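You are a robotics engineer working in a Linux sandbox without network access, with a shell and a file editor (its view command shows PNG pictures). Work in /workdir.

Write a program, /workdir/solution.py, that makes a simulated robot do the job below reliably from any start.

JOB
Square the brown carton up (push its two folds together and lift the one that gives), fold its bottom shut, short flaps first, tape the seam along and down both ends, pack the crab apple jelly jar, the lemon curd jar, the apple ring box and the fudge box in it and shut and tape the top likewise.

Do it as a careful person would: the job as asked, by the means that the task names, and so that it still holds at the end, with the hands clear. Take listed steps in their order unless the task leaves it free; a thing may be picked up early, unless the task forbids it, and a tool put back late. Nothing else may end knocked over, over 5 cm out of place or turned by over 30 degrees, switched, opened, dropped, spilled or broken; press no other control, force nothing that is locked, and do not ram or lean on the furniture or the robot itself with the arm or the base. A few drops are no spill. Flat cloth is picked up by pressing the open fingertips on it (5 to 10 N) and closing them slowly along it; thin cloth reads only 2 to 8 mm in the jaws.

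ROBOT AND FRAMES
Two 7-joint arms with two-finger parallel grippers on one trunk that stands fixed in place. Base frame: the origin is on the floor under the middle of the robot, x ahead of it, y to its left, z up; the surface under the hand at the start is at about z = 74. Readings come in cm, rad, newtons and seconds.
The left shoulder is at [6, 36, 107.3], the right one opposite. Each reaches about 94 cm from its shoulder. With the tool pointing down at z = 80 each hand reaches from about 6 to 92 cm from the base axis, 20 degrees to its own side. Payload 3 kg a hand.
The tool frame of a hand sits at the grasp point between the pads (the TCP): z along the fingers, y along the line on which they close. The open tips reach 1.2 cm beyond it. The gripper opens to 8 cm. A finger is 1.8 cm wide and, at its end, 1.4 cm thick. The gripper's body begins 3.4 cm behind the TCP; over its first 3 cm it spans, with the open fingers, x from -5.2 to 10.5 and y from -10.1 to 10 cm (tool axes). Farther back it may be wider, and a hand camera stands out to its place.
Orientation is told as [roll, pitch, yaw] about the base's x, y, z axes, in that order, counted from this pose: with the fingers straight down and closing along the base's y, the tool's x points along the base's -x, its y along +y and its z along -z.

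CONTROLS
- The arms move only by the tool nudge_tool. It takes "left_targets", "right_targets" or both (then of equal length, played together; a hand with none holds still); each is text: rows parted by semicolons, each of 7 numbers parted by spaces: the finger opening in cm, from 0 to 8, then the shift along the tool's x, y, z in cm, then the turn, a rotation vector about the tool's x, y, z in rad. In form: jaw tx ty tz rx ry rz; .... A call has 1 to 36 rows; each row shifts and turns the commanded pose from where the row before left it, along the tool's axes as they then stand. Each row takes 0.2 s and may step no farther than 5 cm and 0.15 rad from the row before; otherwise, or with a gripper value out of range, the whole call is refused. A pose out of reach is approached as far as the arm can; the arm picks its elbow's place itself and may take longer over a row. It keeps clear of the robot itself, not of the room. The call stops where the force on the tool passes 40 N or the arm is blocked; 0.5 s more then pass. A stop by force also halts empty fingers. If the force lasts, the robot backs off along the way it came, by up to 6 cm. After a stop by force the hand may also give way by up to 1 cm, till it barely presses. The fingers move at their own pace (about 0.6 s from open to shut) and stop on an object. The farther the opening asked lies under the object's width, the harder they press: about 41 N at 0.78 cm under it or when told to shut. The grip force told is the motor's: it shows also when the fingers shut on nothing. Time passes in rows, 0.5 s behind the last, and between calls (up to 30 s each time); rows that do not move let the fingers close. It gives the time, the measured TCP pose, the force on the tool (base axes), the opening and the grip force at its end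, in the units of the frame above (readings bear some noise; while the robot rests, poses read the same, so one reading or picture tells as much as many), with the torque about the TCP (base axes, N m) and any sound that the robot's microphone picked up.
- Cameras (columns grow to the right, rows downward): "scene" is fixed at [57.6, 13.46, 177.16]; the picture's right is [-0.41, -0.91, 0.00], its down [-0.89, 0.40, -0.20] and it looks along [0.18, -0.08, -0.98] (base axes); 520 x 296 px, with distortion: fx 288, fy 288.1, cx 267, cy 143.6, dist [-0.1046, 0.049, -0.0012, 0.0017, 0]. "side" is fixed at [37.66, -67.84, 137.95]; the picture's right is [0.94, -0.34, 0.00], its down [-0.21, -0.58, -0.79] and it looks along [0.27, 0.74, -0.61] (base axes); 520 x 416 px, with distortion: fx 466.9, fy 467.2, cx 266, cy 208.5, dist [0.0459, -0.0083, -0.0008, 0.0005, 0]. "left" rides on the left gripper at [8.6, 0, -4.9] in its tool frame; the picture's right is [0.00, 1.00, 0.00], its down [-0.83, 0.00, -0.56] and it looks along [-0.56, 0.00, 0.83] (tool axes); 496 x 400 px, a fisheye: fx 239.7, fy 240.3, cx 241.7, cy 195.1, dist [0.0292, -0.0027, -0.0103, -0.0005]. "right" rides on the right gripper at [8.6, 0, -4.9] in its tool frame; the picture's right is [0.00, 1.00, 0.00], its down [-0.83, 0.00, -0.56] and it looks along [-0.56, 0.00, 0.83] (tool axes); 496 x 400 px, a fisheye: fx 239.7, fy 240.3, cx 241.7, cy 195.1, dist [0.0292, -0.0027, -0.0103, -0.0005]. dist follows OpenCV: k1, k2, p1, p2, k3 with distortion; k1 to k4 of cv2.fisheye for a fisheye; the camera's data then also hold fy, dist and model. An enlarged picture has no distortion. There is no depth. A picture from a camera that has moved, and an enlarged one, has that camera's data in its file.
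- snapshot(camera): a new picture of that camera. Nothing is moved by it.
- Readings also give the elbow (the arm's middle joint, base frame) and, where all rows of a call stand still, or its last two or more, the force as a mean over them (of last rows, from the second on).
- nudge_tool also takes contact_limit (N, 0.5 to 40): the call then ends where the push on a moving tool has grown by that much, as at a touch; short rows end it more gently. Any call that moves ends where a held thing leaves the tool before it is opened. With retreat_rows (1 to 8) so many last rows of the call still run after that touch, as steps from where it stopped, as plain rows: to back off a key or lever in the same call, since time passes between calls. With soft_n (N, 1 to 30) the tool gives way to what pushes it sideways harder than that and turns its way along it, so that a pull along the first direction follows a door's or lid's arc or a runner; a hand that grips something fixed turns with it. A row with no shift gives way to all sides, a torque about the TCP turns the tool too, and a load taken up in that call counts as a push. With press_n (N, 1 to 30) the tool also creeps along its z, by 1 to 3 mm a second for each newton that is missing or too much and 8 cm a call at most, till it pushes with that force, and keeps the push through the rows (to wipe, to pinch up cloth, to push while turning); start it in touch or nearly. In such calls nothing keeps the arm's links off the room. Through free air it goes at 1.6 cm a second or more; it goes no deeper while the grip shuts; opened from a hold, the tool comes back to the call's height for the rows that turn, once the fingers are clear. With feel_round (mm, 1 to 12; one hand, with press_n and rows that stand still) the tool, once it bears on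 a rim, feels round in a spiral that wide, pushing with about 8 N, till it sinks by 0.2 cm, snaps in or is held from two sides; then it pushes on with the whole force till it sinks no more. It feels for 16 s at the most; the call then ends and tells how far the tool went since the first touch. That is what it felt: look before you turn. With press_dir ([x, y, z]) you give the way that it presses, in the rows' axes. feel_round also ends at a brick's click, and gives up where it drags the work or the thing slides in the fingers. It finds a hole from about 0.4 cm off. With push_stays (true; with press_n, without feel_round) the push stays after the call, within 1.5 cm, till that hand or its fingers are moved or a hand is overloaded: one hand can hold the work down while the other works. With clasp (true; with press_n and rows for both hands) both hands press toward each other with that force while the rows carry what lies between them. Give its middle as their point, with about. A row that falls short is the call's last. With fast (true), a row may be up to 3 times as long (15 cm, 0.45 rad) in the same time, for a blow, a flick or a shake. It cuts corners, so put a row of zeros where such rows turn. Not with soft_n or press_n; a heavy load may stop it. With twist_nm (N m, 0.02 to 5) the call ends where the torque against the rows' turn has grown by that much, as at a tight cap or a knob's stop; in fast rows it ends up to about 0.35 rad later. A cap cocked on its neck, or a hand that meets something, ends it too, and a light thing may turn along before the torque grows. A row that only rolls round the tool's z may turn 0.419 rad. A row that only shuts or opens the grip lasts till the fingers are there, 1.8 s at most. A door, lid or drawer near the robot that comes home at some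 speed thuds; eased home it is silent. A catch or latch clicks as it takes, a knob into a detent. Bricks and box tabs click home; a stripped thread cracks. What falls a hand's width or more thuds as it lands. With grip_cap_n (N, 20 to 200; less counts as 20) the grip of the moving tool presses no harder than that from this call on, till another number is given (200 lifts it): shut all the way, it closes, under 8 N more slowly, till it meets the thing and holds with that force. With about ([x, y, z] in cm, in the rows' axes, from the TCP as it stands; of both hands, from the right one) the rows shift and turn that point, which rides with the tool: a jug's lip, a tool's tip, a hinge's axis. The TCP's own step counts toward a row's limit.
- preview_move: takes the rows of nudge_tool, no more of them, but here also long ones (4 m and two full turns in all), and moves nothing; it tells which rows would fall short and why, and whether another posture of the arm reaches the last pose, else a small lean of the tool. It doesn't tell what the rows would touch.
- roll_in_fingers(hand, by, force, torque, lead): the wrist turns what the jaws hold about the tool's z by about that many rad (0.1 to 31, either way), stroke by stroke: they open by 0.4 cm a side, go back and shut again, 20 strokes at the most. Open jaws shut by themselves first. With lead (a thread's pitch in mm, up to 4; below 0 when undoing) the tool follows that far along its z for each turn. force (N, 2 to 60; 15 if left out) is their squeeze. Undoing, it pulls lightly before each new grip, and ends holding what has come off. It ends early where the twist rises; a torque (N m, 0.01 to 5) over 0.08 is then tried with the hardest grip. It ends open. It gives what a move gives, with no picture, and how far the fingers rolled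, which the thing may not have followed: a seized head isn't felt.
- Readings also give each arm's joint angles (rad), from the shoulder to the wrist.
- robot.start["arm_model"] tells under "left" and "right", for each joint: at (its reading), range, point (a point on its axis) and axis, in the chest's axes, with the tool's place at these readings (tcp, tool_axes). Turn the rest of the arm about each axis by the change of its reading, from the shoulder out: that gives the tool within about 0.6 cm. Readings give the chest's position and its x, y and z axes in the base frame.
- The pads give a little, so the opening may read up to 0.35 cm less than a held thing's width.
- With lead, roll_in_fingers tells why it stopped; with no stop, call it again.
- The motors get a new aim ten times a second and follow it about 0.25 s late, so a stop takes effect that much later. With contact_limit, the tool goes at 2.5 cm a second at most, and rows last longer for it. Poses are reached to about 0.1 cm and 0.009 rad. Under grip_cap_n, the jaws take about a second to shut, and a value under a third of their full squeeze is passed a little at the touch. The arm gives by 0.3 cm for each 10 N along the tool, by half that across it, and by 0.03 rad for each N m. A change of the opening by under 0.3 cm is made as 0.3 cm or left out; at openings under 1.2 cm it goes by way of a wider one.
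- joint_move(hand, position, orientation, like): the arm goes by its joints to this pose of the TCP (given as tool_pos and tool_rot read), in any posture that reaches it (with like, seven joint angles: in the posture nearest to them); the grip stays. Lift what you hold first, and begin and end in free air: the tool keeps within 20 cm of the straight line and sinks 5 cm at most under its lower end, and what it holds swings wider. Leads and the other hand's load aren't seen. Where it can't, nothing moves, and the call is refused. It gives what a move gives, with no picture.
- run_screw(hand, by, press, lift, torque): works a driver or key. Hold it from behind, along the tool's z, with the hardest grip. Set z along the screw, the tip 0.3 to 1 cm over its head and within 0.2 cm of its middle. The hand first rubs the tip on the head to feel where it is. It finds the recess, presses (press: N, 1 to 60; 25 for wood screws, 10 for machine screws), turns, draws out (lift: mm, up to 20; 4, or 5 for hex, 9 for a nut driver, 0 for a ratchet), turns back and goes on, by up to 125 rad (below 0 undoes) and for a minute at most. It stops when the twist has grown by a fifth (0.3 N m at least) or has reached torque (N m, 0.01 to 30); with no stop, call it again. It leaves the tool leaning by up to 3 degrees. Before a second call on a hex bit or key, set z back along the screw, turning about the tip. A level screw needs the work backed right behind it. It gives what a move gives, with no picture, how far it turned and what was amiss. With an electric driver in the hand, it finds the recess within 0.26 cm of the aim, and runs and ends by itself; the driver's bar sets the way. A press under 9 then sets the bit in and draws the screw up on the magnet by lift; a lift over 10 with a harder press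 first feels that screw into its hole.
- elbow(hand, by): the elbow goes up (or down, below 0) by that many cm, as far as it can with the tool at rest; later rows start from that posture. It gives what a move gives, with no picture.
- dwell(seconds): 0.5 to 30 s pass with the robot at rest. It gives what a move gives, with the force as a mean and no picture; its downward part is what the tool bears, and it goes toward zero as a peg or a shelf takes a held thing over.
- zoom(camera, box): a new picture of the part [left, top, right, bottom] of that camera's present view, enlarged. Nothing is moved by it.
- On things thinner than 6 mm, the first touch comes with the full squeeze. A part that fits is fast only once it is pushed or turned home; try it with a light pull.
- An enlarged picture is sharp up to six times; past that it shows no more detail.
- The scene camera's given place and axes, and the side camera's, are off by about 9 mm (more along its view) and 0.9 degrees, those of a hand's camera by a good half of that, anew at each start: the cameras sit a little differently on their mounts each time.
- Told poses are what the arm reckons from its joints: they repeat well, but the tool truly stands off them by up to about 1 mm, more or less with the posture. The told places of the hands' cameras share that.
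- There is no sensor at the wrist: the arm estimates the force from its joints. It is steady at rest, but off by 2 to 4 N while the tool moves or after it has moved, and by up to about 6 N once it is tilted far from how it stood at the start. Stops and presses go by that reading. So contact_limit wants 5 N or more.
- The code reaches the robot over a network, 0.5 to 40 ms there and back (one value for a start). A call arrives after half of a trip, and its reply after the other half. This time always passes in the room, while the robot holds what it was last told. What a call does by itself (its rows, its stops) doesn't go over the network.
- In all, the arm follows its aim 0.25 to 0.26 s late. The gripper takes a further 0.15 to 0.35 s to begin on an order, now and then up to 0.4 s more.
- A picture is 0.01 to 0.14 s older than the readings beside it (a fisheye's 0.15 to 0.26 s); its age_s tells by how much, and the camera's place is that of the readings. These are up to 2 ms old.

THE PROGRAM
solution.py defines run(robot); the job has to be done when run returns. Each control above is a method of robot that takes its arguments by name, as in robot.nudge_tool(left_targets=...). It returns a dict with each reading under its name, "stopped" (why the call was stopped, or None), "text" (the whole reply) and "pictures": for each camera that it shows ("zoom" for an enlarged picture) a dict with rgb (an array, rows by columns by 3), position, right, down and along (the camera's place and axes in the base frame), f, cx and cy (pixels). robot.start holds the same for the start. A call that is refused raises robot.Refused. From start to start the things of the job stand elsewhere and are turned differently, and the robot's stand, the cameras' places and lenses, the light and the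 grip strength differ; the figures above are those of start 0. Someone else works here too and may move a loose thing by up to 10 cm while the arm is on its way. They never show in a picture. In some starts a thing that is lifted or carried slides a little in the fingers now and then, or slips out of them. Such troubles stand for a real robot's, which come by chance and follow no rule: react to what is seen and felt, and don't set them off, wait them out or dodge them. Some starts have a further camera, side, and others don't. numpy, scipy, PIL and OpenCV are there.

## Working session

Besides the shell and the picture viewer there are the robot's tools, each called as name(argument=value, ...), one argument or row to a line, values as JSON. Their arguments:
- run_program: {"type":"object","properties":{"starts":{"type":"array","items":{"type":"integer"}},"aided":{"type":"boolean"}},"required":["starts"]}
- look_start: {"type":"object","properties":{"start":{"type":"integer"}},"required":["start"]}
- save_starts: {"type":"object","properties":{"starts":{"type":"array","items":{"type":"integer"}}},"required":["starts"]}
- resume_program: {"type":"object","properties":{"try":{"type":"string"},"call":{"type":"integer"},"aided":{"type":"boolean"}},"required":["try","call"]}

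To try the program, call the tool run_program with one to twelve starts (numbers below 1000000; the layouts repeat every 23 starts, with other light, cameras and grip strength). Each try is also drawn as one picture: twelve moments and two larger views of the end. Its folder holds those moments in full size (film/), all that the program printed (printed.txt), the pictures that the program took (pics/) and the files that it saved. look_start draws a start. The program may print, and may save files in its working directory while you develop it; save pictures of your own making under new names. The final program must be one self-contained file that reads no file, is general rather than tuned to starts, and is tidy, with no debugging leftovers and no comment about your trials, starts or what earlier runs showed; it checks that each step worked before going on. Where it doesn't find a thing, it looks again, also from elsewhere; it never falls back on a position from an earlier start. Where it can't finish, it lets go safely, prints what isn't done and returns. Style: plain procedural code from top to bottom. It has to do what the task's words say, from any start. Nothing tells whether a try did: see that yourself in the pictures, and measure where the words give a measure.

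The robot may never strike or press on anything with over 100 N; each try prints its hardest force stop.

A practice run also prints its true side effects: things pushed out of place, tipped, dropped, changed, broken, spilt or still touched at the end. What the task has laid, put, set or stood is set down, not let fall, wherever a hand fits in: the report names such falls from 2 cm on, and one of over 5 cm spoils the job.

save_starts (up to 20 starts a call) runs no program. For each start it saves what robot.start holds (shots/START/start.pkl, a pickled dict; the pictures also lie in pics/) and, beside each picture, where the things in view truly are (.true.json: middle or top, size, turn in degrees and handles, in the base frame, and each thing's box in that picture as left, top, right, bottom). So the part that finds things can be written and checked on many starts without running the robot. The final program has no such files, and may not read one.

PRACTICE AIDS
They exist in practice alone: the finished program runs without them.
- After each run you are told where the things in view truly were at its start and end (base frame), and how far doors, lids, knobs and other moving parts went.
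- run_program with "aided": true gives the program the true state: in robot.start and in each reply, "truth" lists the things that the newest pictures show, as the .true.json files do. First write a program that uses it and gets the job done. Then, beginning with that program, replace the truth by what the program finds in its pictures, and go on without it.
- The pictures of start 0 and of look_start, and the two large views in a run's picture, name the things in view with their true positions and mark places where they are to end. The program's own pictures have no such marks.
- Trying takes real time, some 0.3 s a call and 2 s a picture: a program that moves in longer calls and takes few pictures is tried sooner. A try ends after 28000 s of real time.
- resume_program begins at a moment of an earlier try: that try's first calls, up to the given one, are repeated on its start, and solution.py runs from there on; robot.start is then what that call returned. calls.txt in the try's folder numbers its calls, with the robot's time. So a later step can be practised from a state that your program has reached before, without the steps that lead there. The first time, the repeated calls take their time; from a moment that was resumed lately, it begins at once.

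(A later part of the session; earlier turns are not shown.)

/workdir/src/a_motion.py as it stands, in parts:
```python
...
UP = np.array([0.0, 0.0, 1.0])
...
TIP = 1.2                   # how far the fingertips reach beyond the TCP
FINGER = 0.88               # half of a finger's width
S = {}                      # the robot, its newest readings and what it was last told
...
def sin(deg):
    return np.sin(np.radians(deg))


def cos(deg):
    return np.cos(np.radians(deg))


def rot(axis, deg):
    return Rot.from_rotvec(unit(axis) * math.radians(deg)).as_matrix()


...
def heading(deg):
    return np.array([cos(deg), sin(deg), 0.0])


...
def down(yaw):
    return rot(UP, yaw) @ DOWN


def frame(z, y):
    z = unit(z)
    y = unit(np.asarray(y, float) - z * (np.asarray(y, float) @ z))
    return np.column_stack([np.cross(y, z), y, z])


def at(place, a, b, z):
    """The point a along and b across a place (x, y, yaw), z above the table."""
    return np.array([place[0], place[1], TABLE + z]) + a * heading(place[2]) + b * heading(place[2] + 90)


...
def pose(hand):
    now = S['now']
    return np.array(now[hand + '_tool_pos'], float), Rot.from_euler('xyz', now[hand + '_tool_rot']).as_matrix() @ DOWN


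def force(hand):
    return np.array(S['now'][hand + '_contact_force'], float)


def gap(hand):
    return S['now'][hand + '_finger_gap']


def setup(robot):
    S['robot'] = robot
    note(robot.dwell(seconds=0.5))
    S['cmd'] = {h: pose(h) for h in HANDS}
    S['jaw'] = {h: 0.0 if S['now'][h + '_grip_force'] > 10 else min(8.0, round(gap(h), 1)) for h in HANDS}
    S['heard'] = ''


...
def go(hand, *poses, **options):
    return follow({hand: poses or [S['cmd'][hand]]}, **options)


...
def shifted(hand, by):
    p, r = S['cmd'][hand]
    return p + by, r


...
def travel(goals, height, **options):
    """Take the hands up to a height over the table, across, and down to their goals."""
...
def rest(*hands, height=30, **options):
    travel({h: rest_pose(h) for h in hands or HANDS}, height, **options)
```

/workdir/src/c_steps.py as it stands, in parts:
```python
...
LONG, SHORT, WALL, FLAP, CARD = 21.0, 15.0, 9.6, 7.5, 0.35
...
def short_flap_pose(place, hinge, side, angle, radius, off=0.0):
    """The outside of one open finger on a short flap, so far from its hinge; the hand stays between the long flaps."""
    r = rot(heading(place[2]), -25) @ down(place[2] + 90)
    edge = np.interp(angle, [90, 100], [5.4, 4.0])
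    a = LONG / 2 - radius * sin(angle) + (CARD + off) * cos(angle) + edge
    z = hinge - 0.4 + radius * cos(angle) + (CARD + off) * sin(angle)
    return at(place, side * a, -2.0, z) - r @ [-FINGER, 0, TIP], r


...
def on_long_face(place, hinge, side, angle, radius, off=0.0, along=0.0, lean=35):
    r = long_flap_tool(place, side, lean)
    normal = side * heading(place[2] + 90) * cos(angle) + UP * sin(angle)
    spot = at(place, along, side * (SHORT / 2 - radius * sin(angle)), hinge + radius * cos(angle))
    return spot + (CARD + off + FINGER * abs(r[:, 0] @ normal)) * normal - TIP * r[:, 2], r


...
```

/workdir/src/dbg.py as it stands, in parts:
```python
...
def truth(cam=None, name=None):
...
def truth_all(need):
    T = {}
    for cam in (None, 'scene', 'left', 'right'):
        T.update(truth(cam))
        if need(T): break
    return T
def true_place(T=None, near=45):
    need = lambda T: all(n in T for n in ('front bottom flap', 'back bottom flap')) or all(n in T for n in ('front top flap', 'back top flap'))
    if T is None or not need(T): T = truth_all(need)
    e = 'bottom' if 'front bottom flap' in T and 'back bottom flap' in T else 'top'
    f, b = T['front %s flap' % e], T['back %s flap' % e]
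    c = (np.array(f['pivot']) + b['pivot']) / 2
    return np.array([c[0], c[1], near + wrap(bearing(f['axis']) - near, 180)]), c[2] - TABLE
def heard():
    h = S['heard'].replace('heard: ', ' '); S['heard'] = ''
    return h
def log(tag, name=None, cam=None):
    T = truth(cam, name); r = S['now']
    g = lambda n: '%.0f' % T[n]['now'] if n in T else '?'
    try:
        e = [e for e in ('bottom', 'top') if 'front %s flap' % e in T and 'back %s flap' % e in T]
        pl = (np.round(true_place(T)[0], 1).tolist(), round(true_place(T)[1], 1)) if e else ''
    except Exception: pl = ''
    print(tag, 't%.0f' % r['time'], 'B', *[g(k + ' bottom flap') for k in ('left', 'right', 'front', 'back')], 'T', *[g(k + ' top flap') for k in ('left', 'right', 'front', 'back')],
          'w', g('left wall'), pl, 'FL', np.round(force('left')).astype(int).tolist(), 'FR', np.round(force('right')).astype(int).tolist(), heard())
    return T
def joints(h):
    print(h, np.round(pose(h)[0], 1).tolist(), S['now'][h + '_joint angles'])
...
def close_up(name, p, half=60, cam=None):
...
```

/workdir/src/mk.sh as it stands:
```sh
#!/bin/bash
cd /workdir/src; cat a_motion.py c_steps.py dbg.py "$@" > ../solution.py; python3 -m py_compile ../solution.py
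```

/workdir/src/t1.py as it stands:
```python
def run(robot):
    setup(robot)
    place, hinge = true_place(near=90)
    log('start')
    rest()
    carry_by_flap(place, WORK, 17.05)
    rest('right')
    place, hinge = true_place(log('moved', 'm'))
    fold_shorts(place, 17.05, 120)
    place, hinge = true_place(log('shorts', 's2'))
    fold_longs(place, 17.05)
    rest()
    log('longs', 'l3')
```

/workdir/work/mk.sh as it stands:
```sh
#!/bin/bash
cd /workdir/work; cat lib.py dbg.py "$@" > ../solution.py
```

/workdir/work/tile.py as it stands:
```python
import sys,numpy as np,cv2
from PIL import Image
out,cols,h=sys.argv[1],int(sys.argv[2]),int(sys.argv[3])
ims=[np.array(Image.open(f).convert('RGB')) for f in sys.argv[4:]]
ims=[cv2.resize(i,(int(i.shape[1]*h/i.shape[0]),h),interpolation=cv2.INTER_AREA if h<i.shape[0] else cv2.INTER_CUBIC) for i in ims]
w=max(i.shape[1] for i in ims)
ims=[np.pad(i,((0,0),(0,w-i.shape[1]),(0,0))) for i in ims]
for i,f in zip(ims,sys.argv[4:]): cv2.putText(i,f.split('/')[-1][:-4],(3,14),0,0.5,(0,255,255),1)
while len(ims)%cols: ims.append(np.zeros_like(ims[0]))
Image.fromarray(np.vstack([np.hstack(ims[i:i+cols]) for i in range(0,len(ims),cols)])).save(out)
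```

resume_program(
  try="029_start42",
  call=67,
  aided=true,
)

```text
start 42: the program crashed; ended at 132 s after 4 calls; force stops 0; side effects: none; picture: runs/046_start42/film.png
truly, at the start (base frame, cm): brown carton middle [73.0, 7.5, 74.2], turned -90.0 degrees; crab apple jelly jar middle [56.5, 19.7, 77.1], turned 68.0 degrees; brown carton inside top [68.8, 7.5, 81.8], turned -90.0 degrees; lemon curd jar middle [60.6, -26.9, 77.1], turned -67.0 degrees; apple ring box middle [79.4, 26.6, 77.0], turned -119.0 degrees; fudge box middle [72.1, -30.3, 76.0], turned -144.0 degrees; brown carton right bottom flap middle [64.8, -10.5, 74.4], turned to -0.0 degrees (shut 90.0, open 0.0); brown carton right wall middle [73.0, -10.6, 74.4], turned to 2.0 degrees (shut 90.0, open 0.0); brown carton back bottom flap middle [64.4, -7.5, 75.1], turned to 0.0 degrees (shut 90.0, open 0.0); brown carton back wall middle [73.0, -7.5, 75.1], turned to 178.0 degrees (shut 90.0, open 0.0); brown carton right top flap middle [81.2, -10.5, 74.4], turned to -0.0 degrees (shut 90.0, open 0.0); brown carton back top flap middle [81.6, -7.5, 75.1], turned to 0.0 degrees (shut 90.0, open 0.0); brown carton left bottom flap middle [64.8, 10.5, 74.8], turned to 0.0 degrees (shut 90.0, open 0.0); brown carton front bottom flap middle [64.4, 7.5, 74.2], turned to 0.0 degrees (shut 90.0, open 0.0); brown carton left wall middle [73.0, 10.5, 74.8], turned to 2.0 degrees (shut 90.0, open 0.0); brown carton front top flap middle [81.6, 7.5, 74.2], turned to 0.0 degrees (shut 90.0, open 0.0)
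truly, at the end (base frame, cm): brown carton middle [56.3, -4.6, 86.4], turned -90.0 degrees; crab apple jelly jar middle [59.9, 55.1, 77.1], turned 68.0 degrees; brown carton inside top [64.0, -4.6, 90.6], turned -90.0 degrees; lemon curd jar middle [58.0, -56.0, 77.1], turned -67.0 degrees; apple ring box middle [71.9, 55.1, 77.0], turned -180.0 degrees; fudge box middle [67.9, -56.0, 76.0], turned -180.0 degrees; brown carton left bottom flap middle [63.9, 5.8, 94.6], turned to 0.0 degrees (shut 90.0, open 0.0); brown carton right bottom flap middle [64.0, -15.5, 94.6], turned to -0.0 degrees (shut 90.0, open 0.0); brown carton left wall middle [63.9, 5.8, 86.4], turned to 88.0 degrees (shut 90.0, open 0.0); brown carton right wall middle [64.0, -15.5, 86.4], turned to 88.0 degrees (shut 90.0, open 0.0); brown carton back bottom flap middle [71.6, -5.1, 95.0], turned to 0.0 degrees (shut 90.0, open 0.0); brown carton front bottom flap middle [56.3, -4.6, 95.0], turned to 0.1 degrees (shut 90.0, open 0.0); brown carton left top flap middle [63.9, 5.8, 78.2], turned to 0.0 degrees (shut 90.0, open 0.0); brown carton back wall middle [71.6, -5.1, 86.4], turned to 92.0 degrees (shut 90.0, open 0.0); brown carton right top flap middle [64.0, -15.5, 78.2], turned to -0.0 degrees (shut 90.0, open 0.0); brown carton back top flap middle [71.7, -5.1, 77.8], turned to -0.2 degrees (shut 90.0, open 0.0)
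truly, parts that move: brown carton right bottom flap turns from 90 (shut) to 0 (open) degrees: -0 at the start, -0 to -0 on the way, -0 at the end; brown carton right wall turns from 90 (shut) to 0 (open) degrees: 2 at the start, 2 to 135 on the way, 88 at the end; brown carton back bottom flap turns from 90 (shut) to 0 (open) degrees: 0 at the start, 0 to 0 on the way, 0 at the end; brown carton back wall turns from 90 (shut) to 0 (open) degrees: 178 at the start, 45 to 178 on the way, 92 at the end; brown carton right top flap turns from 90 (shut) to 0 (open) degrees: -0 at the start, -0 to -0 on the way, -0 at the end; brown carton back top flap turns from 90 (shut) to 0 (open) degrees: 0 at the start, -0.2 to 0.3 on the way, -0.2 at the end; brown carton left bottom flap turns from 90 (shut) to 0 (open) degrees: 0 at the start, 0 to 0 on the way, 0 at the end; brown carton front bottom flap turns from 90 (shut) to 0 (open) degrees: 0 at the start, 0 to 0.1 on the way, 0.1 at the end
start t130 B 0 -0 0 0 T 0 -0 ? -0 w 88 ([64.0, -4.8, 90.6], np.float64(17.2)) FL [-1, -2, 1] FR [-2, -2, 0] 
Traceback (most recent call last):
  File "solution.py", line 351, in run
    rest()
    ~~~~^^
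  File "solution.py", line 203, in rest
    travel({h: rest_pose(h) for h in hands or HANDS}, height, **options)
    ~~~~~~^^^^^^^^^^^^^^^^^^^^^^^^^^^^^^^^^^^^^^^^^^^^^^^^^^^^^^^^^^^^^^
  File "solution.py", line 195, in travel
    return follow(paths, **options)
  File "solution.py", line 147, in follow
    raise Failed('a move did not finish: %s' % (reply['stopped'] or short[0]))
<run_path>.Failed: a move did not finish: left hand out of reach, approached as far as the arm can: row 1 (row 1: joint 7 at its end (1 is at the shoulder); short by 1.8 cm and 0.0 rad)
```

```bash
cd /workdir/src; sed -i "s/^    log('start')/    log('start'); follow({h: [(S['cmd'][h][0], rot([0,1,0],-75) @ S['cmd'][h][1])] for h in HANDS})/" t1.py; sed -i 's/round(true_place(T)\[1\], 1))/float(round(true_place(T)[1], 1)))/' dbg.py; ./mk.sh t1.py
```

```text
(no output)
```

resume_program(
  try="029_start42",
  call=67,
  aided=true,
)

```text
start 42: the program ran to its end; ended at 226 s after 39 calls; force stops 0; side effects: none; picture: runs/047_start42/film.png
truly, at the start (base frame, cm): brown carton middle [73.0, 7.5, 74.2], turned -90.0 degrees; crab apple jelly jar middle [56.5, 19.7, 77.1], turned 68.0 degrees; brown carton inside top [68.8, 7.5, 81.8], turned -90.0 degrees; lemon curd jar middle [60.6, -26.9, 77.1], turned -67.0 degrees; apple ring box middle [79.4, 26.6, 77.0], turned -119.0 degrees; fudge box middle [72.1, -30.3, 76.0], turned -144.0 degrees; brown carton right bottom flap middle [64.8, -10.5, 74.4], turned to -0.0 degrees (shut 90.0, open 0.0); brown carton right wall middle [73.0, -10.6, 74.4], turned to 2.0 degrees (shut 90.0, open 0.0); brown carton back bottom flap middle [64.4, -7.5, 75.1], turned to 0.0 degrees (shut 90.0, open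 0.0); brown carton back wall middle [73.0, -7.5, 75.1], turned to 178.0 degrees (shut 90.0, open 0.0); brown carton right top flap middle [81.2, -10.5, 74.4], turned to -0.0 degrees (shut 90.0, open 0.0); brown carton back top flap middle [81.6, -7.5, 75.1], turned to 0.0 degrees (shut 90.0, open 0.0); brown carton left bottom flap middle [64.8, 10.5, 74.8], turned to 0.0 degrees (shut 90.0, open 0.0); brown carton front bottom flap middle [64.4, 7.5, 74.2], turned to 0.0 degrees (shut 90.0, open 0.0); brown carton left wall middle [73.0, 10.5, 74.8], turned to 2.0 degrees (shut 90.0, open 0.0); brown carton front top flap middle [81.6, 7.5, 74.2], turned to 0.0 degrees (shut 90.0, open 0.0)
truly, at the end (base frame, cm): brown carton middle [64.2, 3.0, 86.4], turned -137.0 degrees; crab apple jelly jar middle [59.9, 55.1, 77.1], turned 68.0 degrees; lemon curd jar middle [58.0, -56.0, 77.1], turned -67.0 degrees; apple ring box middle [71.9, 55.1, 77.0], turned -180.0 degrees; fudge box middle [67.9, -56.0, 76.0], turned -180.0 degrees; brown carton right bottom flap middle [64.3, -7.7, 90.9], turned to 88.6 degrees (shut 90.0, open 0.0); brown carton right wall middle [61.5, -10.2, 86.4], turned to 87.5 degrees (shut 90.0, open 0.0); brown carton back bottom flap middle [72.4, -6.6, 93.8], turned to 47.2 degrees (shut 90.0, open 0.0); brown carton front bottom flap middle [66.3, 0.7, 93.5], turned to 52.8 degrees (shut 90.0, open 0.0); brown carton back wall middle [74.3, -8.7, 86.4], turned to 92.5 degrees (shut 90.0, open 0.0); brown carton right top flap middle [61.4, -10.2, 78.2], turned to -0.0 degrees (shut 90.0, open 0.0); red tape gun middle [72.9, 38.8, 76.9], turned 0.0 degrees; brown carton left bottom flap middle [74.2, 1.9, 90.9], turned to 88.7 degrees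 (shut 90.0, open 0.0); brown carton left wall middle [77.1, 4.4, 86.4], turned to 87.5 degrees (shut 90.0, open 0.0); brown carton back top flap middle [74.2, -8.6, 77.8], turned to 1.4 degrees (shut 90.0, open 0.0); brown carton front top flap middle [64.2, 3.0, 77.8], turned to -0.2 degrees (shut 90.0, open 0.0)
truly, parts that move: brown carton right bottom flap turns from 90 (shut) to 0 (open) degrees: -0 at the start, -0 to 115.7 on the way, 88.6 at the end; brown carton right wall turns from 90 (shut) to 0 (open) degrees: 2 at the start, 2 to 88.2 on the way, 87.5 at the end; brown carton back bottom flap turns from 90 (shut) to 0 (open) degrees: 0 at the start, -3 to 83.2 on the way, 47.2 at the end; brown carton back wall turns from 90 (shut) to 0 (open) degrees: 178 at the start, 91.8 to 178 on the way, 92.5 at the end; brown carton right top flap turns from 90 (shut) to 0 (open) degrees: -0 at the start, -0 to -0 on the way, -0 at the end; brown carton back top flap turns from 90 (shut) to 0 (open) degrees: 0 at the start, -0.2 to 7 on the way, 1.4 at the end; brown carton left bottom flap turns from 90 (shut) to 0 (open) degrees: 0 at the start, 0 to 115.4 on the way, 88.7 at the end; brown carton front bottom flap turns from 90 (shut) to 0 (open) degrees: 0 at the start, 0 to 90 on the way, 52.8 at the end
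start t130 B 0 -0 0 0 T 0 -0 0 -0 w 88 ([64.0, -4.8, 90.6], 17.2) FL [-1, -2, 1] FR [-2, -2, 0] 
moved t154 B 0 -0 0 0 T ? -0 ? -0 w 87 ([69.0, -2.9, 45.0], 17.2) FL [0, 2, 0] FR [2, -2, -2] 
shorts ready t161 B 0 -0 0 0 T 0 -0 0 -0 w 87 ([69.0, -2.9, 45.0], 17.2) FL [0, 0, 0] FR [0, -2, -2] 
left [83.9, 8.7, 98.1] [0.04, 0.845, 0.403, 1.22, -0.129, 0.738, -3.592]
right [57.3, -17.8, 98.1] [0.218, 0.061, 0.202, 2.288, -0.642, 0.735, -1.466]
shorts down t174 B 115 116 0 0 T 0 -0 ? -0 w 88 ([69.2, -2.8, 43.4], 17.2) FL [0, -1, 4] FR [2, 0, 2] 
shorts t178 B 68 68 0 0 T 0 -0 ? 0 w 88 ([69.2, -2.8, 43.4], 17.2) FL [0, 0, 0] FR [0, -1, -2] 
held t189 B 89 89 0 0 T 0 -0 1 0 w 88 ([69.2, -2.8, 43.8], 17.2) FL [0, 2, 0] FR [-2, -2, 3] 
left long t201 B 90 90 90 -1 T 0 -0 -4 6 w 88 ([69.5, -3.1, 43.0], 17.2) FL [-2, 2, 10] FR [0, -2, -1] 
right long t220 B 90 90 90 83 T 0 -0 -5 7 w 88 ([69.6, -3.2, 43.0], 17.2) FL [1, -1, 9] FR [0, 3, 5] 
longs t226 B 89 89 53 47 T ? -0 ? 1 w 88 ([69.2, -2.8, 43.0], 17.2) FL [1, 0, 0] FR [1, -3, -2]
```

```bash
cd /workdir/src; python3 - <<'E'
s=open('c_steps.py').read()
s=s.replace("r = rot(heading(place[2]), -25) @ down(place[2] + 90)\n","r = rot(heading(place[2]), -25) @ down(place[2] + (100 if side > 0 else 90))\n")
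s=s.replace("    return at(place, side * a, -2.0, z) - r @ [-FINGER, 0, TIP], r","    return at(place, side * (a - edge), -2.0, z) - r @ [-FINGER, edge * side, TIP], r")
s+='''# ---------------------------------------------------------------- the tape gun

# The gun's frame: x from the handle to the roller, y toward the roll, z up as it lies on the table.
GUN_AXIS = 2.9                                  # height of its middle plane as it lies
ROLLER_AT, ROLLER = np.array([23.55, -3.35, 0.0]), 1.2
GUN_TILT = 28.0                                 # so tilted, the hand's body rests on the handle and the gun cannot droop
GUN_IN_HAND = np.array([[cos(GUN_TILT), 0, sin(GUN_TILT)], [0, -1, 0], [sin(GUN_TILT), 0, -cos(GUN_TILT)]])
GRIP_AT = np.array([5.0, 0.0, 0.35])


def gun_grip(place, lift=0.0):
    return at(place, GRIP_AT[0], 0, GUN_AXIS + GRIP_AT[2] + lift), rot(UP, place[2]) @ GUN_IN_HAND.T


def take_gun(place):
    travel({'left': gun_grip(place, 6)}, 26, jaw=6)
    go('left', gun_grip(place, 1), gun_grip(place), step=1.0)
    log('at gun', 'g0')
    go('left', jaw=0, grip_cap_n=200)
    print('gap', gap('left'), S['now']['left_grip_force'])
    go('left', gun_grip(place, 2), gun_grip(place, 16), step=1.5)


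def return_gun(place):
    travel({'left': gun_grip(place, 8)}, 42)
    go('left', gun_grip(place, 1), step=1.5)
    go('left', gun_grip(place), step=0.4)
    go('left', jaw=6)
    go('left', gun_grip(place, 14))


def gun_pose(place, roller, lean, push=np.zeros(3)):
    """The hand's pose with the roller at a point and the handle leaning ahead, set off so that the roller pushes with a force."""
    ahead = heading(place[2])
    x, y = -UP * cos(lean) - ahead * sin(lean), UP * sin(lean) - ahead * cos(lean)
    gun = np.column_stack([x, y, np.cross(x, y)])
    arm, r = gun @ (ROLLER_AT - GRIP_AT), gun @ GUN_IN_HAND.T
    give = 0.015 * (push + r[:, 2] * (r[:, 2] @ push)) + 0.0003 * np.cross(np.cross(arm, push), arm)
    return roller - arm + give, r


def on_seam(place, hinge, s, push, off=0.0):
    """The gun with its roller s cm along the seam from the middle, round the edges and down the ends."""
    half, radius = LONG / 2 + CARD, ROLLER + off
    bend = np.clip((abs(s) - half) / (ROLLER * math.pi / 2), 0, 1) * 90
    below = max(0.0, abs(s) - half - ROLLER * math.pi / 2)
    normal = np.sign(s) * heading(place[2]) * sin(bend) + UP * cos(bend)
    roller = at(place, np.clip(s, -half, half), 0, hinge + CARD + 0.1 - below) + radius * normal
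    return gun_pose(place, roller, np.interp(s, [-12, -8, 3, 10, 13], [-10, -5, 18, 45, 56]), -push * normal)


def tape(place, hinge):
    def holder(z):
        return at(place, -8.0, 0, hinge + TIP + z), down(place[2])

    def steady(off):
        return on_long_face(place, hinge, -1, 90, 2.2, off, along=-2.0, lean=38)

    travel({'right': holder(5.8)}, hinge + FLAP + 4, jaw=5)
    go('right', holder(0.1), step=0.6)
    log('holder', 't0')
    travel({'left': on_seam(place, hinge, 3.5, 0, 4)}, hinge + 27, step=3, turn=0.1); joints('left'); gun_state()
    go('left', on_seam(place, hinge, 3.5, 0, 0.3), step=1.0)
    go('left', on_seam(place, hinge, 3.5, 12), step=0.3)
    log('landed', 't1')
    go('left', *[on_seam(place, hinge, s, 12) for s in np.arange(4, 8.6, 0.5)])
    log('tack', 't2')
    go('left', shifted('left', 13 * UP), step=1.5)
    log('torn')
    go('right', holder(2), holder(8), step=1.5)
    log('let go', 't3')
    travel({'right': steady(4)}, hinge + 8, jaw=8)
    go('right', steady(-0.35), step=0.6)
    log('steady', 't4')
    go('left', on_seam(place, hinge, -9, 0, 5), on_seam(place, hinge, -12, 0, 3), on_seam(place, hinge, -17.5, 0, 2), step=3, turn=0.1); joints('left')
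    go('left', on_seam(place, hinge, -17.5, 6), step=0.4)
    log('near wall', 't5')
    for lo, hi in ((-17.5, -13), (-13, -10), (-10, 0), (0, 10), (10, 13), (13, 18.5)):
        go('left', *[on_seam(place, hinge, s, np.interp(abs(s), [10.5, 12.5], [12, 6])) for s in np.arange(lo + 0.5, hi + 0.01, 0.5)])
        log('s %.0f' % hi, 'u%d' % hi)
    joints('left'); gun_state()
    roller = at(place, LONG / 2 + CARD + ROLLER, 0, hinge + 0.45 - 5.77)
    for lean in (48, 42, 36):
        go('left', gun_pose(place, roller, lean, -6 * heading(place[2])), turn=0.04)
        log('cut %d' % lean)
    go('left', shifted('left', 3 * heading(place[2])), shifted('left', 3 * heading(place[2]) + 16 * UP), step=1.5)
    go('right', steady(5), step=1.5)
    log('off', 't6')


'''
open('c_steps.py','w').write(s)
E
cat >> dbg.py <<'E'
def true_gun():
    g = truth_all(lambda T: 'red tape gun' in T)['red tape gun']
    return np.array([*g['handles'][0][:2], g['yaw']])
def gun_state():
    g = truth_all(lambda T: 'red tape gun' in T)['red tape gun']; p, R = pose('left')
    H = R.T @ (np.array(g['handles'][0]) - p); d = R.T @ (np.array(g['centre']) - g['handles'][0])
    print('gun H', np.round(H, 2), 'want', np.round(GUN_IN_HAND @ -GRIP_AT, 2), 'tilt %.1f' % math.degrees(math.atan2(d[2], d[0])), gap('left'))
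def peek(hand, eye, target, name):
    side = np.cross(np.array(target) - eye, UP)
    r = frame(np.asarray(target, float) - eye, side) @ frame([-0.56, 0, 0.83], [0, 1, 0]).T
    travel({hand: (np.asarray(eye, float) - r @ [8.6, 0, -4.9], r)}, 30)
    truth(hand, name)
E
cat > t2.py <<'E'
def run(robot):
    setup(robot)
    place, hinge = true_place()
    g = true_gun()
    take_gun(g); gun_state()
    try:
        tape(place, 17.05)
    except Failed as e:
        print('FAILED', e); log('f', 'f'); return
    rest('right')
    return_gun(g)
    rest()
    log('end', 'end'); print(true_gun(), g)
    close_up('z', at(place, 0, 0, 15), 110); close_up('z2', at(place, 0, 0, 15), 70, 'scene')
E
./mk.sh t2.py
```

```text
(no output)
```

resume_program(
  try="047_start42",
  call=106,
  aided=true,
)

```text
start 42: the program ran to its end; ended at 255 s after 15 calls; force stops 0; side effects: preserves carton back bottom is still touched; preserves carton front bottom is still touched; parcel gun is still touched; picture: runs/048_start42/film.png
truly, at the start (base frame, cm): brown carton middle [73.0, 7.5, 74.2], turned -90.0 degrees; crab apple jelly jar middle [56.5, 19.7, 77.1], turned 68.0 degrees; brown carton inside top [68.8, 7.5, 81.8], turned -90.0 degrees; lemon curd jar middle [60.6, -26.9, 77.1], turned -67.0 degrees; apple ring box middle [79.4, 26.6, 77.0], turned -119.0 degrees; fudge box middle [72.1, -30.3, 76.0], turned -144.0 degrees; brown carton right bottom flap middle [64.8, -10.5, 74.4], turned to -0.0 degrees (shut 90.0, open 0.0); brown carton right wall middle [73.0, -10.6, 74.4], turned to 2.0 degrees (shut 90.0, open 0.0); brown carton back bottom flap middle [64.4, -7.5, 75.1], turned to 0.0 degrees (shut 90.0, open 0.0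); brown carton back wall middle [73.0, -7.5, 75.1], turned to 178.0 degrees (shut 90.0, open 0.0); brown carton right top flap middle [81.2, -10.5, 74.4], turned to -0.0 degrees (shut 90.0, open 0.0); brown carton back top flap middle [81.6, -7.5, 75.1], turned to 0.0 degrees (shut 90.0, open 0.0); brown carton left bottom flap middle [64.8, 10.5, 74.8], turned to 0.0 degrees (shut 90.0, open 0.0); brown carton front bottom flap middle [64.4, 7.5, 74.2], turned to 0.0 degrees (shut 90.0, open 0.0); brown carton left wall middle [73.0, 10.5, 74.8], turned to 2.0 degrees (shut 90.0, open 0.0); brown carton front top flap middle [81.6, 7.5, 74.2], turned to 0.0 degrees (shut 90.0, open 0.0)
truly, at the end (base frame, cm): brown carton middle [64.2, 3.0, 86.4], turned -137.0 degrees; crab apple jelly jar middle [59.9, 55.1, 77.1], turned 68.0 degrees; brown carton inside top [69.5, -2.6, 90.6], turned -137.0 degrees; lemon curd jar middle [58.0, -56.0, 77.1], turned -67.0 degrees; apple ring box middle [71.9, 55.1, 77.0], turned -180.0 degrees; fudge box middle [67.9, -56.0, 76.0], turned -180.0 degrees; brown carton right bottom flap middle [64.3, -7.7, 90.8], turned to 89.6 degrees (shut 90.0, open 0.0); red tape gun middle [72.2, -0.3, 112.6], turned -133.0 degrees; brown carton right wall middle [61.4, -10.2, 86.4], turned to 87.4 degrees (shut 90.0, open 0.0); brown carton back bottom flap middle [71.6, -5.9, 91.5], turned to 85.8 degrees (shut 90.0, open 0.0); brown carton front bottom flap middle [66.8, 0.2, 91.5], turned to 85.7 degrees (shut 90.0, open 0.0); brown carton back wall middle [74.3, -8.7, 86.4], turned to 92.6 degrees (shut 90.0, open 0.0); brown carton left bottom flap middle [74.2, 2.0, 90.9], turned to 89.6 degrees (shut 90.0, open 0.0); brown carton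 right top flap middle [61.4, -10.1, 78.2], turned to -0.0 degrees (shut 90.0, open 0.0); brown carton back top flap middle [74.2, -8.6, 77.8], turned to 1.3 degrees (shut 90.0, open 0.0); brown carton front top flap middle [64.2, 3.0, 77.8], turned to -0.0 degrees (shut 90.0, open 0.0)
truly, parts that move: brown carton right bottom flap turns from 90 (shut) to 0 (open) degrees: -0 at the start, -0 to 115.7 on the way, 89.6 at the end; brown carton right wall turns from 90 (shut) to 0 (open) degrees: 2 at the start, 2 to 88.2 on the way, 87.4 at the end; brown carton back bottom flap turns from 90 (shut) to 0 (open) degrees: 0 at the start, -3 to 88.3 on the way, 85.8 at the end; brown carton back wall turns from 90 (shut) to 0 (open) degrees: 178 at the start, 91.8 to 178 on the way, 92.6 at the end; brown carton right top flap turns from 90 (shut) to 0 (open) degrees: -0 at the start, -0 to -0 on the way, -0 at the end; brown carton back top flap turns from 90 (shut) to 0 (open) degrees: 0 at the start, -0.2 to 7 on the way, 1.3 at the end; brown carton left bottom flap turns from 90 (shut) to 0 (open) degrees: 0 at the start, 0 to 115.4 on the way, 89.6 at the end; brown carton front bottom flap turns from 90 (shut) to 0 (open) degrees: 0 at the start, 0 to 90 on the way, 85.7 at the end
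at gun t235 B 89 89 53 47 T 0 -0 -0 ? w 88 ([69.2, -2.8, 43.0], 17.2) FL [0, 1, 0] FR [0, -4, -3] 
gap 2.21 27.0
gun H [-4.51 -0.04 -2.21] want [-4.58  0.   -2.04] tilt 30.5 2.21
holder t245 B 90 90 88 88 T ? -0 0 1 w ? ([69.2, -2.8, 43.0], 17.2) FL [0, -1, -4] FR [1, -2, 9] 
FAILED a move did not finish: stopped in row 6 (right hand): the arm was blocked (hand on something outside); the commanded pose is now the measured one
f t255 B 90 90 86 86 T ? -0 -0 1 w ? ([69.2, -2.8, 43.0], 17.2) FL [0, -1, -4] FR [3, 0, 4]
```

```bash
cd /workdir/runs/048_start42; python3 ../../work/tile.py ../../work/t.png 3 416 g0.png t0.png f.png; tail -8 calls.txt | cut -c1-260
```

```text
114 239.4 s nudge_tool
115 239.4 s snapshot
116 242.2 s nudge_tool
117 244.7 s nudge_tool
118 244.8 s snapshot
119 252.6 s nudge_tool
120 254.6 s nudge_tool
121 254.6 s snapshot
```

View /workdir/work/t.png

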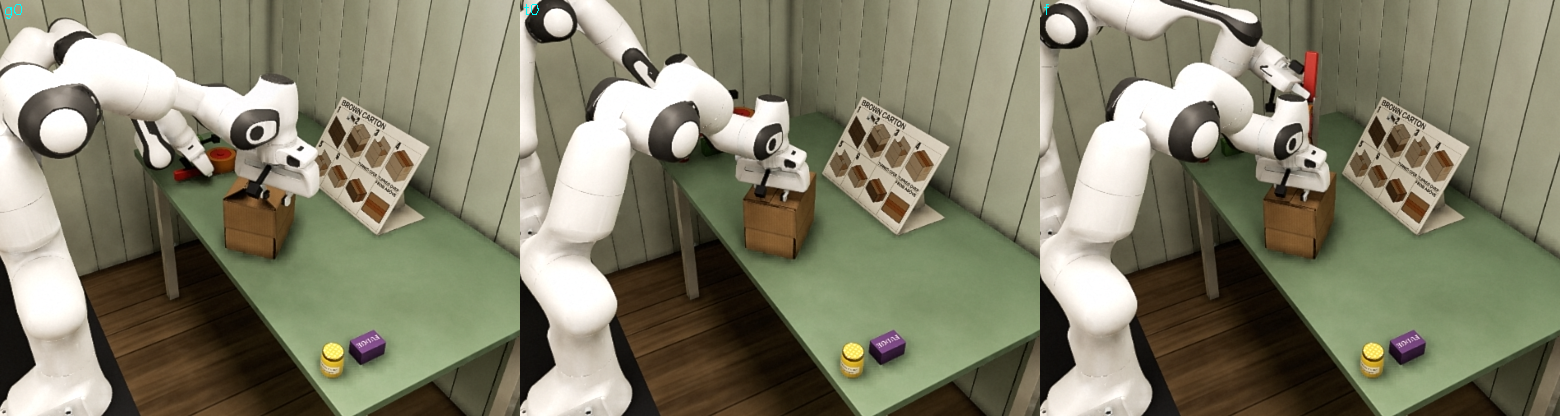

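```bash
cd /workdir/src; python3 - <<'E'
s=open('c_steps.py').read()
s=s.replace("        return at(place, -8.0, 0, hinge + TIP + z), down(place[2])\n","        r = rot(heading(place[2] + 90), -20) @ down(place[2])\n        return at(place, -8.5, 0, hinge + z) - r @ [FINGER, 0, TIP], r\n")
s=s.replace("hinge, 3.5,","hinge, 4.5,").replace("np.arange(4, 8.6, 0.5)","np.arange(5, 9.1, 0.5)").replace("GUN_TILT = 28.0","GUN_TILT = 30.0")
open('c_steps.py','w').write(s)
E
./mk.sh t2.py
```

```text
(no output)
```

resume_program(
  try="047_start42",
  call=106,
  aided=true,
)

```text
start 42: the program ran to its end; ended at 326 s after 65 calls; force stops 0; side effects: none; picture: runs/049_start42/film.png
truly, at the start (base frame, cm): brown carton middle [73.0, 7.5, 74.2], turned -90.0 degrees; crab apple jelly jar middle [56.5, 19.7, 77.1], turned 68.0 degrees; brown carton inside top [68.8, 7.5, 81.8], turned -90.0 degrees; lemon curd jar middle [60.6, -26.9, 77.1], turned -67.0 degrees; apple ring box middle [79.4, 26.6, 77.0], turned -119.0 degrees; fudge box middle [72.1, -30.3, 76.0], turned -144.0 degrees; brown carton right bottom flap middle [64.8, -10.5, 74.4], turned to -0.0 degrees (shut 90.0, open 0.0); brown carton right wall middle [73.0, -10.6, 74.4], turned to 2.0 degrees (shut 90.0, open 0.0); brown carton back bottom flap middle [64.4, -7.5, 75.1], turned to 0.0 degrees (shut 90.0, open 0.0); brown carton back wall middle [73.0, -7.5, 75.1], turned to 178.0 degrees (shut 90.0, open 0.0); brown carton right top flap middle [81.2, -10.5, 74.4], turned to -0.0 degrees (shut 90.0, open 0.0); brown carton back top flap middle [81.6, -7.5, 75.1], turned to 0.0 degrees (shut 90.0, open 0.0); brown carton left bottom flap middle [64.8, 10.5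, 74.8], turned to 0.0 degrees (shut 90.0, open 0.0); brown carton front bottom flap middle [64.4, 7.5, 74.2], turned to 0.0 degrees (shut 90.0, open 0.0); brown carton left wall middle [73.0, 10.5, 74.8], turned to 2.0 degrees (shut 90.0, open 0.0); brown carton front top flap middle [81.6, 7.5, 74.2], turned to 0.0 degrees (shut 90.0, open 0.0)
truly, at the end (base frame, cm): brown carton middle [64.0, 2.9, 86.4], turned -136.0 degrees; crab apple jelly jar middle [59.9, 55.1, 77.1], turned 68.0 degrees; brown carton inside top [69.3, -2.7, 90.6], turned -136.0 degrees; lemon curd jar middle [58.0, -56.0, 77.1], turned -67.0 degrees; apple ring box middle [71.9, 55.1, 77.0], turned -180.0 degrees; fudge box middle [67.9, -56.0, 76.0], turned -180.0 degrees; brown carton right bottom flap middle [64.2, -7.8, 90.8], turned to 89.7 degrees (shut 90.0, open 0.0); brown carton right wall middle [61.4, -10.3, 86.4], turned to 87.4 degrees (shut 90.0, open 0.0); brown carton back bottom flap middle [71.5, -5.9, 91.2], turned to 90.0 degrees (shut 90.0, open 0.0); brown carton back wall middle [74.2, -8.7, 86.4], turned to 92.6 degrees (shut 90.0, open 0.0); brown carton right top flap middle [61.3, -10.3, 78.2], turned to -0.0 degrees (shut 90.0, open 0.0); brown carton front bottom flap middle [66.7, 0.1, 91.2], turned to 90.0 degrees (shut 90.0, open 0.0); red tape gun middle [72.8, 38.7, 76.9], turned 0.0 degrees; brown carton back top flap middle [74.1, -8.6, 77.8], turned to 1.2 degrees (shut 90.0, open 0.0); brown carton front top flap middle [64.1, 2.8, 77.8], turned to 0.4 degrees (shut 90.0, open 0.0); brown carton left top flap middle [76.9, 4.4, 78.2], turned to 0.0 degrees (shut 90.0, open 0.0)
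truly, parts that move: brown carton right bottom flap turns from 90 (shut) to 0 (open) degrees: -0 at the start, -0 to 90 on the way, 89.7 at the end; brown carton right wall turns from 90 (shut) to 0 (open) degrees: 2 at the start, 2 to 87.5 on the way, 87.4 at the end; brown carton back bottom flap turns from 90 (shut) to 0 (open) degrees: 0 at the start, 0 to 90.3 on the way, 90 at the end; brown carton back wall turns from 90 (shut) to 0 (open) degrees: 178 at the start, 92.5 to 178 on the way, 92.6 at the end; brown carton right top flap turns from 90 (shut) to 0 (open) degrees: -0 at the start, -0 to -0 on the way, -0 at the end; brown carton back top flap turns from 90 (shut) to 0 (open) degrees: 0 at the start, 0 to 1.4 on the way, 1.2 at the end; brown carton left bottom flap turns from 90 (shut) to 0 (open) degrees: 0 at the start, 0 to 90 on the way, 89.7 at the end; brown carton front bottom flap turns from 90 (shut) to 0 (open) degrees: 0 at the start, 0 to 90.2 on the way, 90 at the end
at gun t235 B ? 89 53 47 T 0 -0 -0 ? w 88 ([69.2, -2.8, 43.0], 17.2) FL [0, 0, 0] FR [0, -3, -2] 
gap 2.21 26.8
gun H [-4.53 -0.01 -2.13] want [-4.51  0.   -2.2 ] tilt 29.5 2.21
holder t245 B 90 90 88 88 T ? -0 0 1 w ? ([69.2, -2.8, 43.0], 17.2) FL [0, 0, -4] FR [0, -2, 9] 
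left [75.4, 3.3, 114.9] [0.012, 0.384, 0.45, 1.669, 1.194, 0.483, -1.152]
gun H [-4.54  0.01 -2.16] want [-4.51  0.   -2.2 ] tilt 29.6 2.21
landed t257 B 90 90 90 90 T ? -0 0 1 w ? ([69.2, -2.8, 43.0], 17.2) FL [-2, -2, 3] FR [1, -1, 5]  rip
tack t260 B 90 90 90 90 T ? -0 0 1 w ? ([69.2, -2.8, 43.0], 17.2) FL [-1, -3, 5] FR [1, -1, 6]  rip
torn t262 B 90 90 90 90 T ? -0 0 1 w ? ([69.2, -2.8, 43.0], 17.2) FL [-2, -1, -5] FR [0, -1, 6]  snap
let go t264 B 90 90 90 90 T ? -0 ? 1 w 87 ([69.2, -2.8, 43.0], 17.2) FL [-2, -1, -4] FR [-2, -1, -4] 
steady t270 B 90 90 90 90 T ? -0 ? 1 w 87 ([69.2, -2.8, 43.0], 17.2) FL [-1, -2, -3] FR [-3, -4, 7] 
left [53.6, -16.8, 104.3] [0.801, 0.414, 0.171, 2.079, 0.543, -0.461, -0.637]
near wall t276 B 90 90 90 90 T ? -0 ? 1 w 87 ([69.2, -2.9, 43.0], 17.2) FL [-4, -4, -4] FR [-2, -3, 6] 
s -13 t279 B 90 90 90 90 T ? -0 ? 1 w 87 ([69.2, -2.8, 43.0], 17.2) FL [-3, -4, -4] FR [-1, -2, 6] 
s -10 t280 B 90 90 90 90 T ? -0 ? 1 w 87 ([69.2, -2.8, 43.0], 17.2) FL [-3, -4, 0] FR [0, -2, 6]  rip
s 0 t285 B 90 90 90 90 T ? -0 ? 1 w 87 ([69.2, -2.8, 43.0], 17.2) FL [-3, -3, 3] FR [-1, -3, 6]  rip, rip, rip
s 10 t290 B 90 90 90 90 T ? -0 ? 1 w 87 ([69.2, -2.8, 43.0], 17.2) FL [-1, -3, 5] FR [-1, -2, 7]  rip, rip, rip
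s 13 t292 B 90 90 90 90 T ? -0 ? 1 w 87 ([69.2, -2.8, 43.0], 17.2) FL [2, 1, 2] FR [-1, -3, 6] 
s 18 t295 B 90 90 90 90 T ? -0 ? 1 w 87 ([69.2, -2.9, 43.0], 17.2) FL [2, 1, -2] FR [-2, -3, 7]  rip, rip
left [87.4, 14.5, 99.2] [-0.543, 1.372, 1.248, 1.204, 0.113, 0.646, -0.532]
gun H [-4.44 -0.08 -2.16] want [-4.51  0.   -2.2 ] tilt 29.6 2.21
cut 48 t296 B 90 90 90 90 T ? -0 ? 1 w 87 ([69.2, -2.9, 43.0], 17.2) FL [4, 1, -5] FR [-2, -4, 7] 
cut 42 t298 B 90 90 90 90 T ? -0 ? 1 w 87 ([69.2, -2.9, 43.4], 17.2) FL [4, 1, -6] FR [-3, -4, 7]  snap
cut 36 t299 B 90 90 90 90 T ? -0 ? 1 w 87 ([69.0, -2.9, 43.8], 17.2) FL [6, 4, -3] FR [-3, -4, 7] 
off t303 B 90 90 90 90 T ? -0 ? 1 w 87 ([69.1, -2.9, 43.8], 17.2) FL [-2, -3, -3] FR [1, -1, -4] 
end t326 B 90 90 90 90 T ? -0 ? 1 w 87 ([69.1, -2.9, 43.8], 17.2) FL [0, 1, 0] FR [-1, -1, -2] 
[63.4 37.   0. ] [63.5 37.1  0. ]
```

```bash
cd /workdir/runs/049_start42; python3 ../../work/tile.py ../../work/t.png 3 416 t5.png u18.png end.png z.png z2.png
```

```text
(no output)
```

View /workdir/work/t.png

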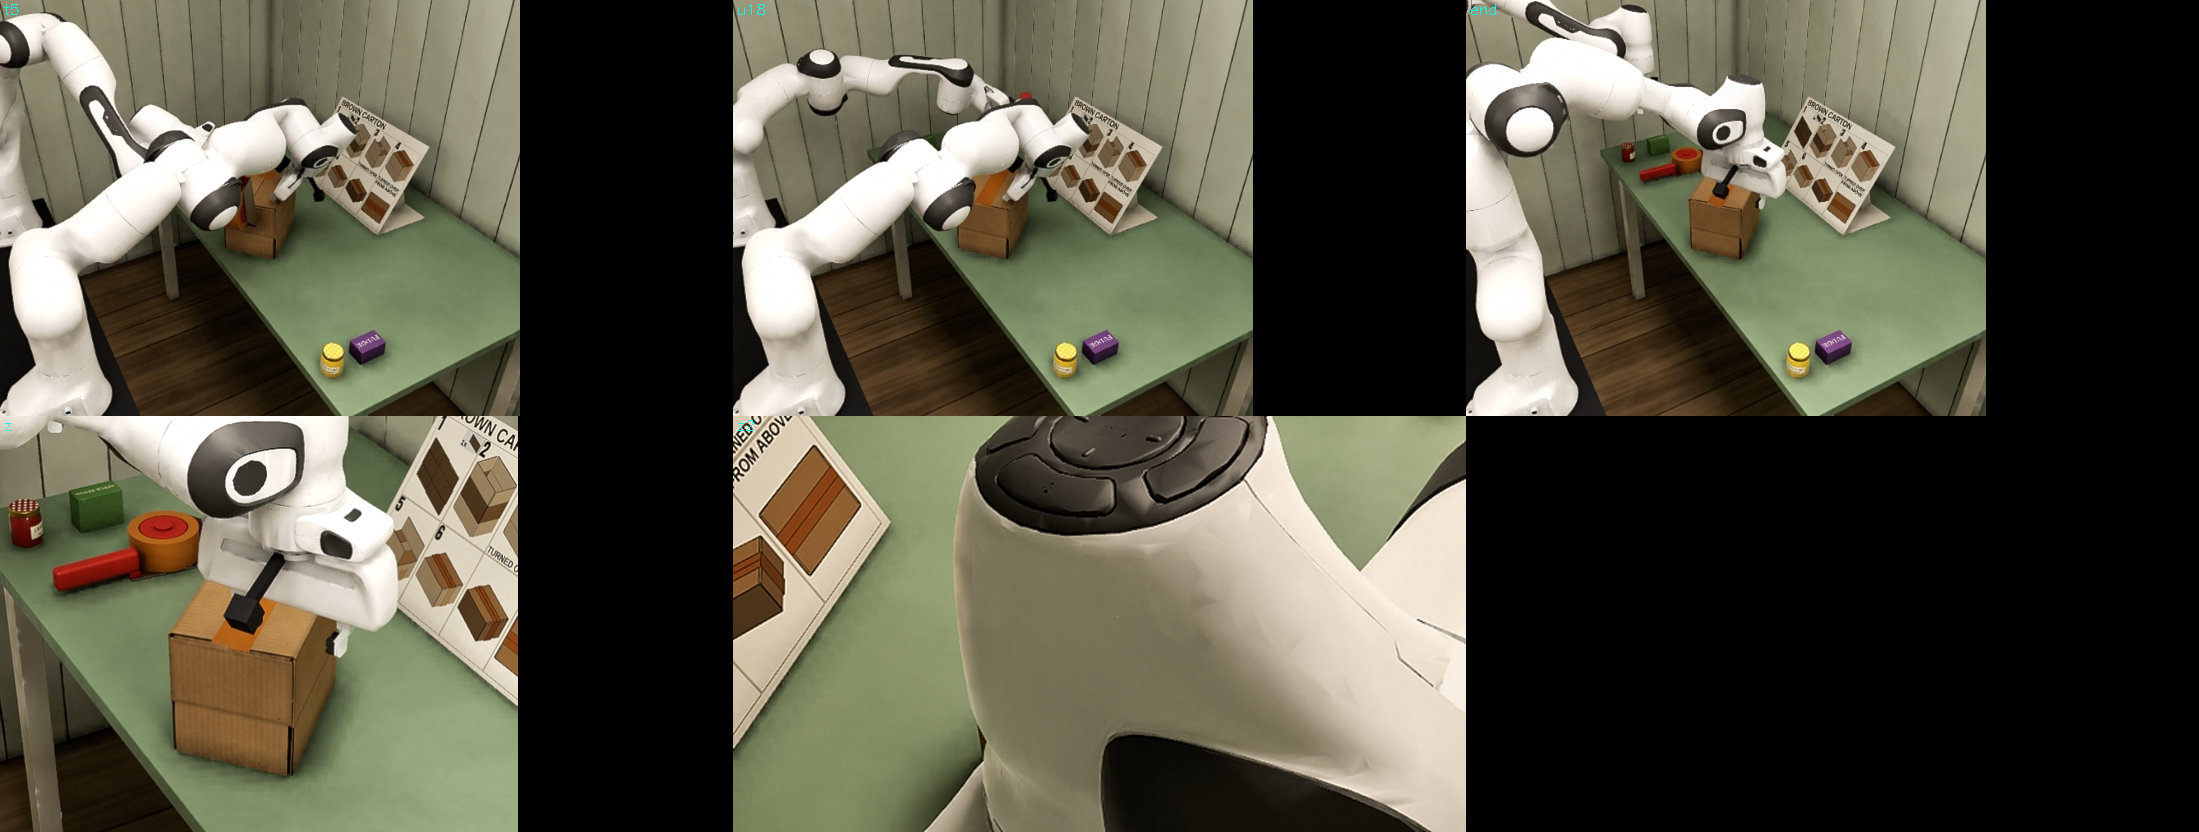

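```bash
cd /workdir/src; grep -n " 270\.[0-9] s\| 269\.[0-9] s" ../runs/049_start42/calls.txt; cat > t3.py <<'E'
def run(robot):
    setup(robot)
    place, hinge = np.array([69.2, -2.8, 43.0]), 17.05
    go('left', on_seam(place, hinge, -9, 0, 5), on_seam(place, hinge, -12, 0, 3), on_seam(place, hinge, -17.5, 0, 2), step=3, turn=0.1); joints('left')
    A = heading(place[2])
    R = lambda z, off=0: at(place, -12.05 - off, 0, hinge + z)
    z = -5.5
    for lean, F in ((-10, 9), (-20, 6), (-20, 9), (-30, 6), (-30, 9)):
        go('left', gun_pose(place, R(z, 1), lean), turn=0.06); f0 = force('left')
        go('left', gun_pose(place, R(z), lean, F * A), step=0.4)
        print(lean, F, np.round(force('left') - f0, 1), heard(), end=' ')
        go('left', gun_pose(place, R(z + 3.5), lean, F * A), step=0.5)
        h = heard(); print(np.round(force('left') - f0, 1), h); joints('left')
        if h: break
        go('left', gun_pose(place, R(z + 3.5, 1), lean), step=0.5)
    log('x', 'x')
E
./mk.sh t3.py
```

```text
132:132 269.9 s nudge_tool
133:133 269.9 s snapshot
```

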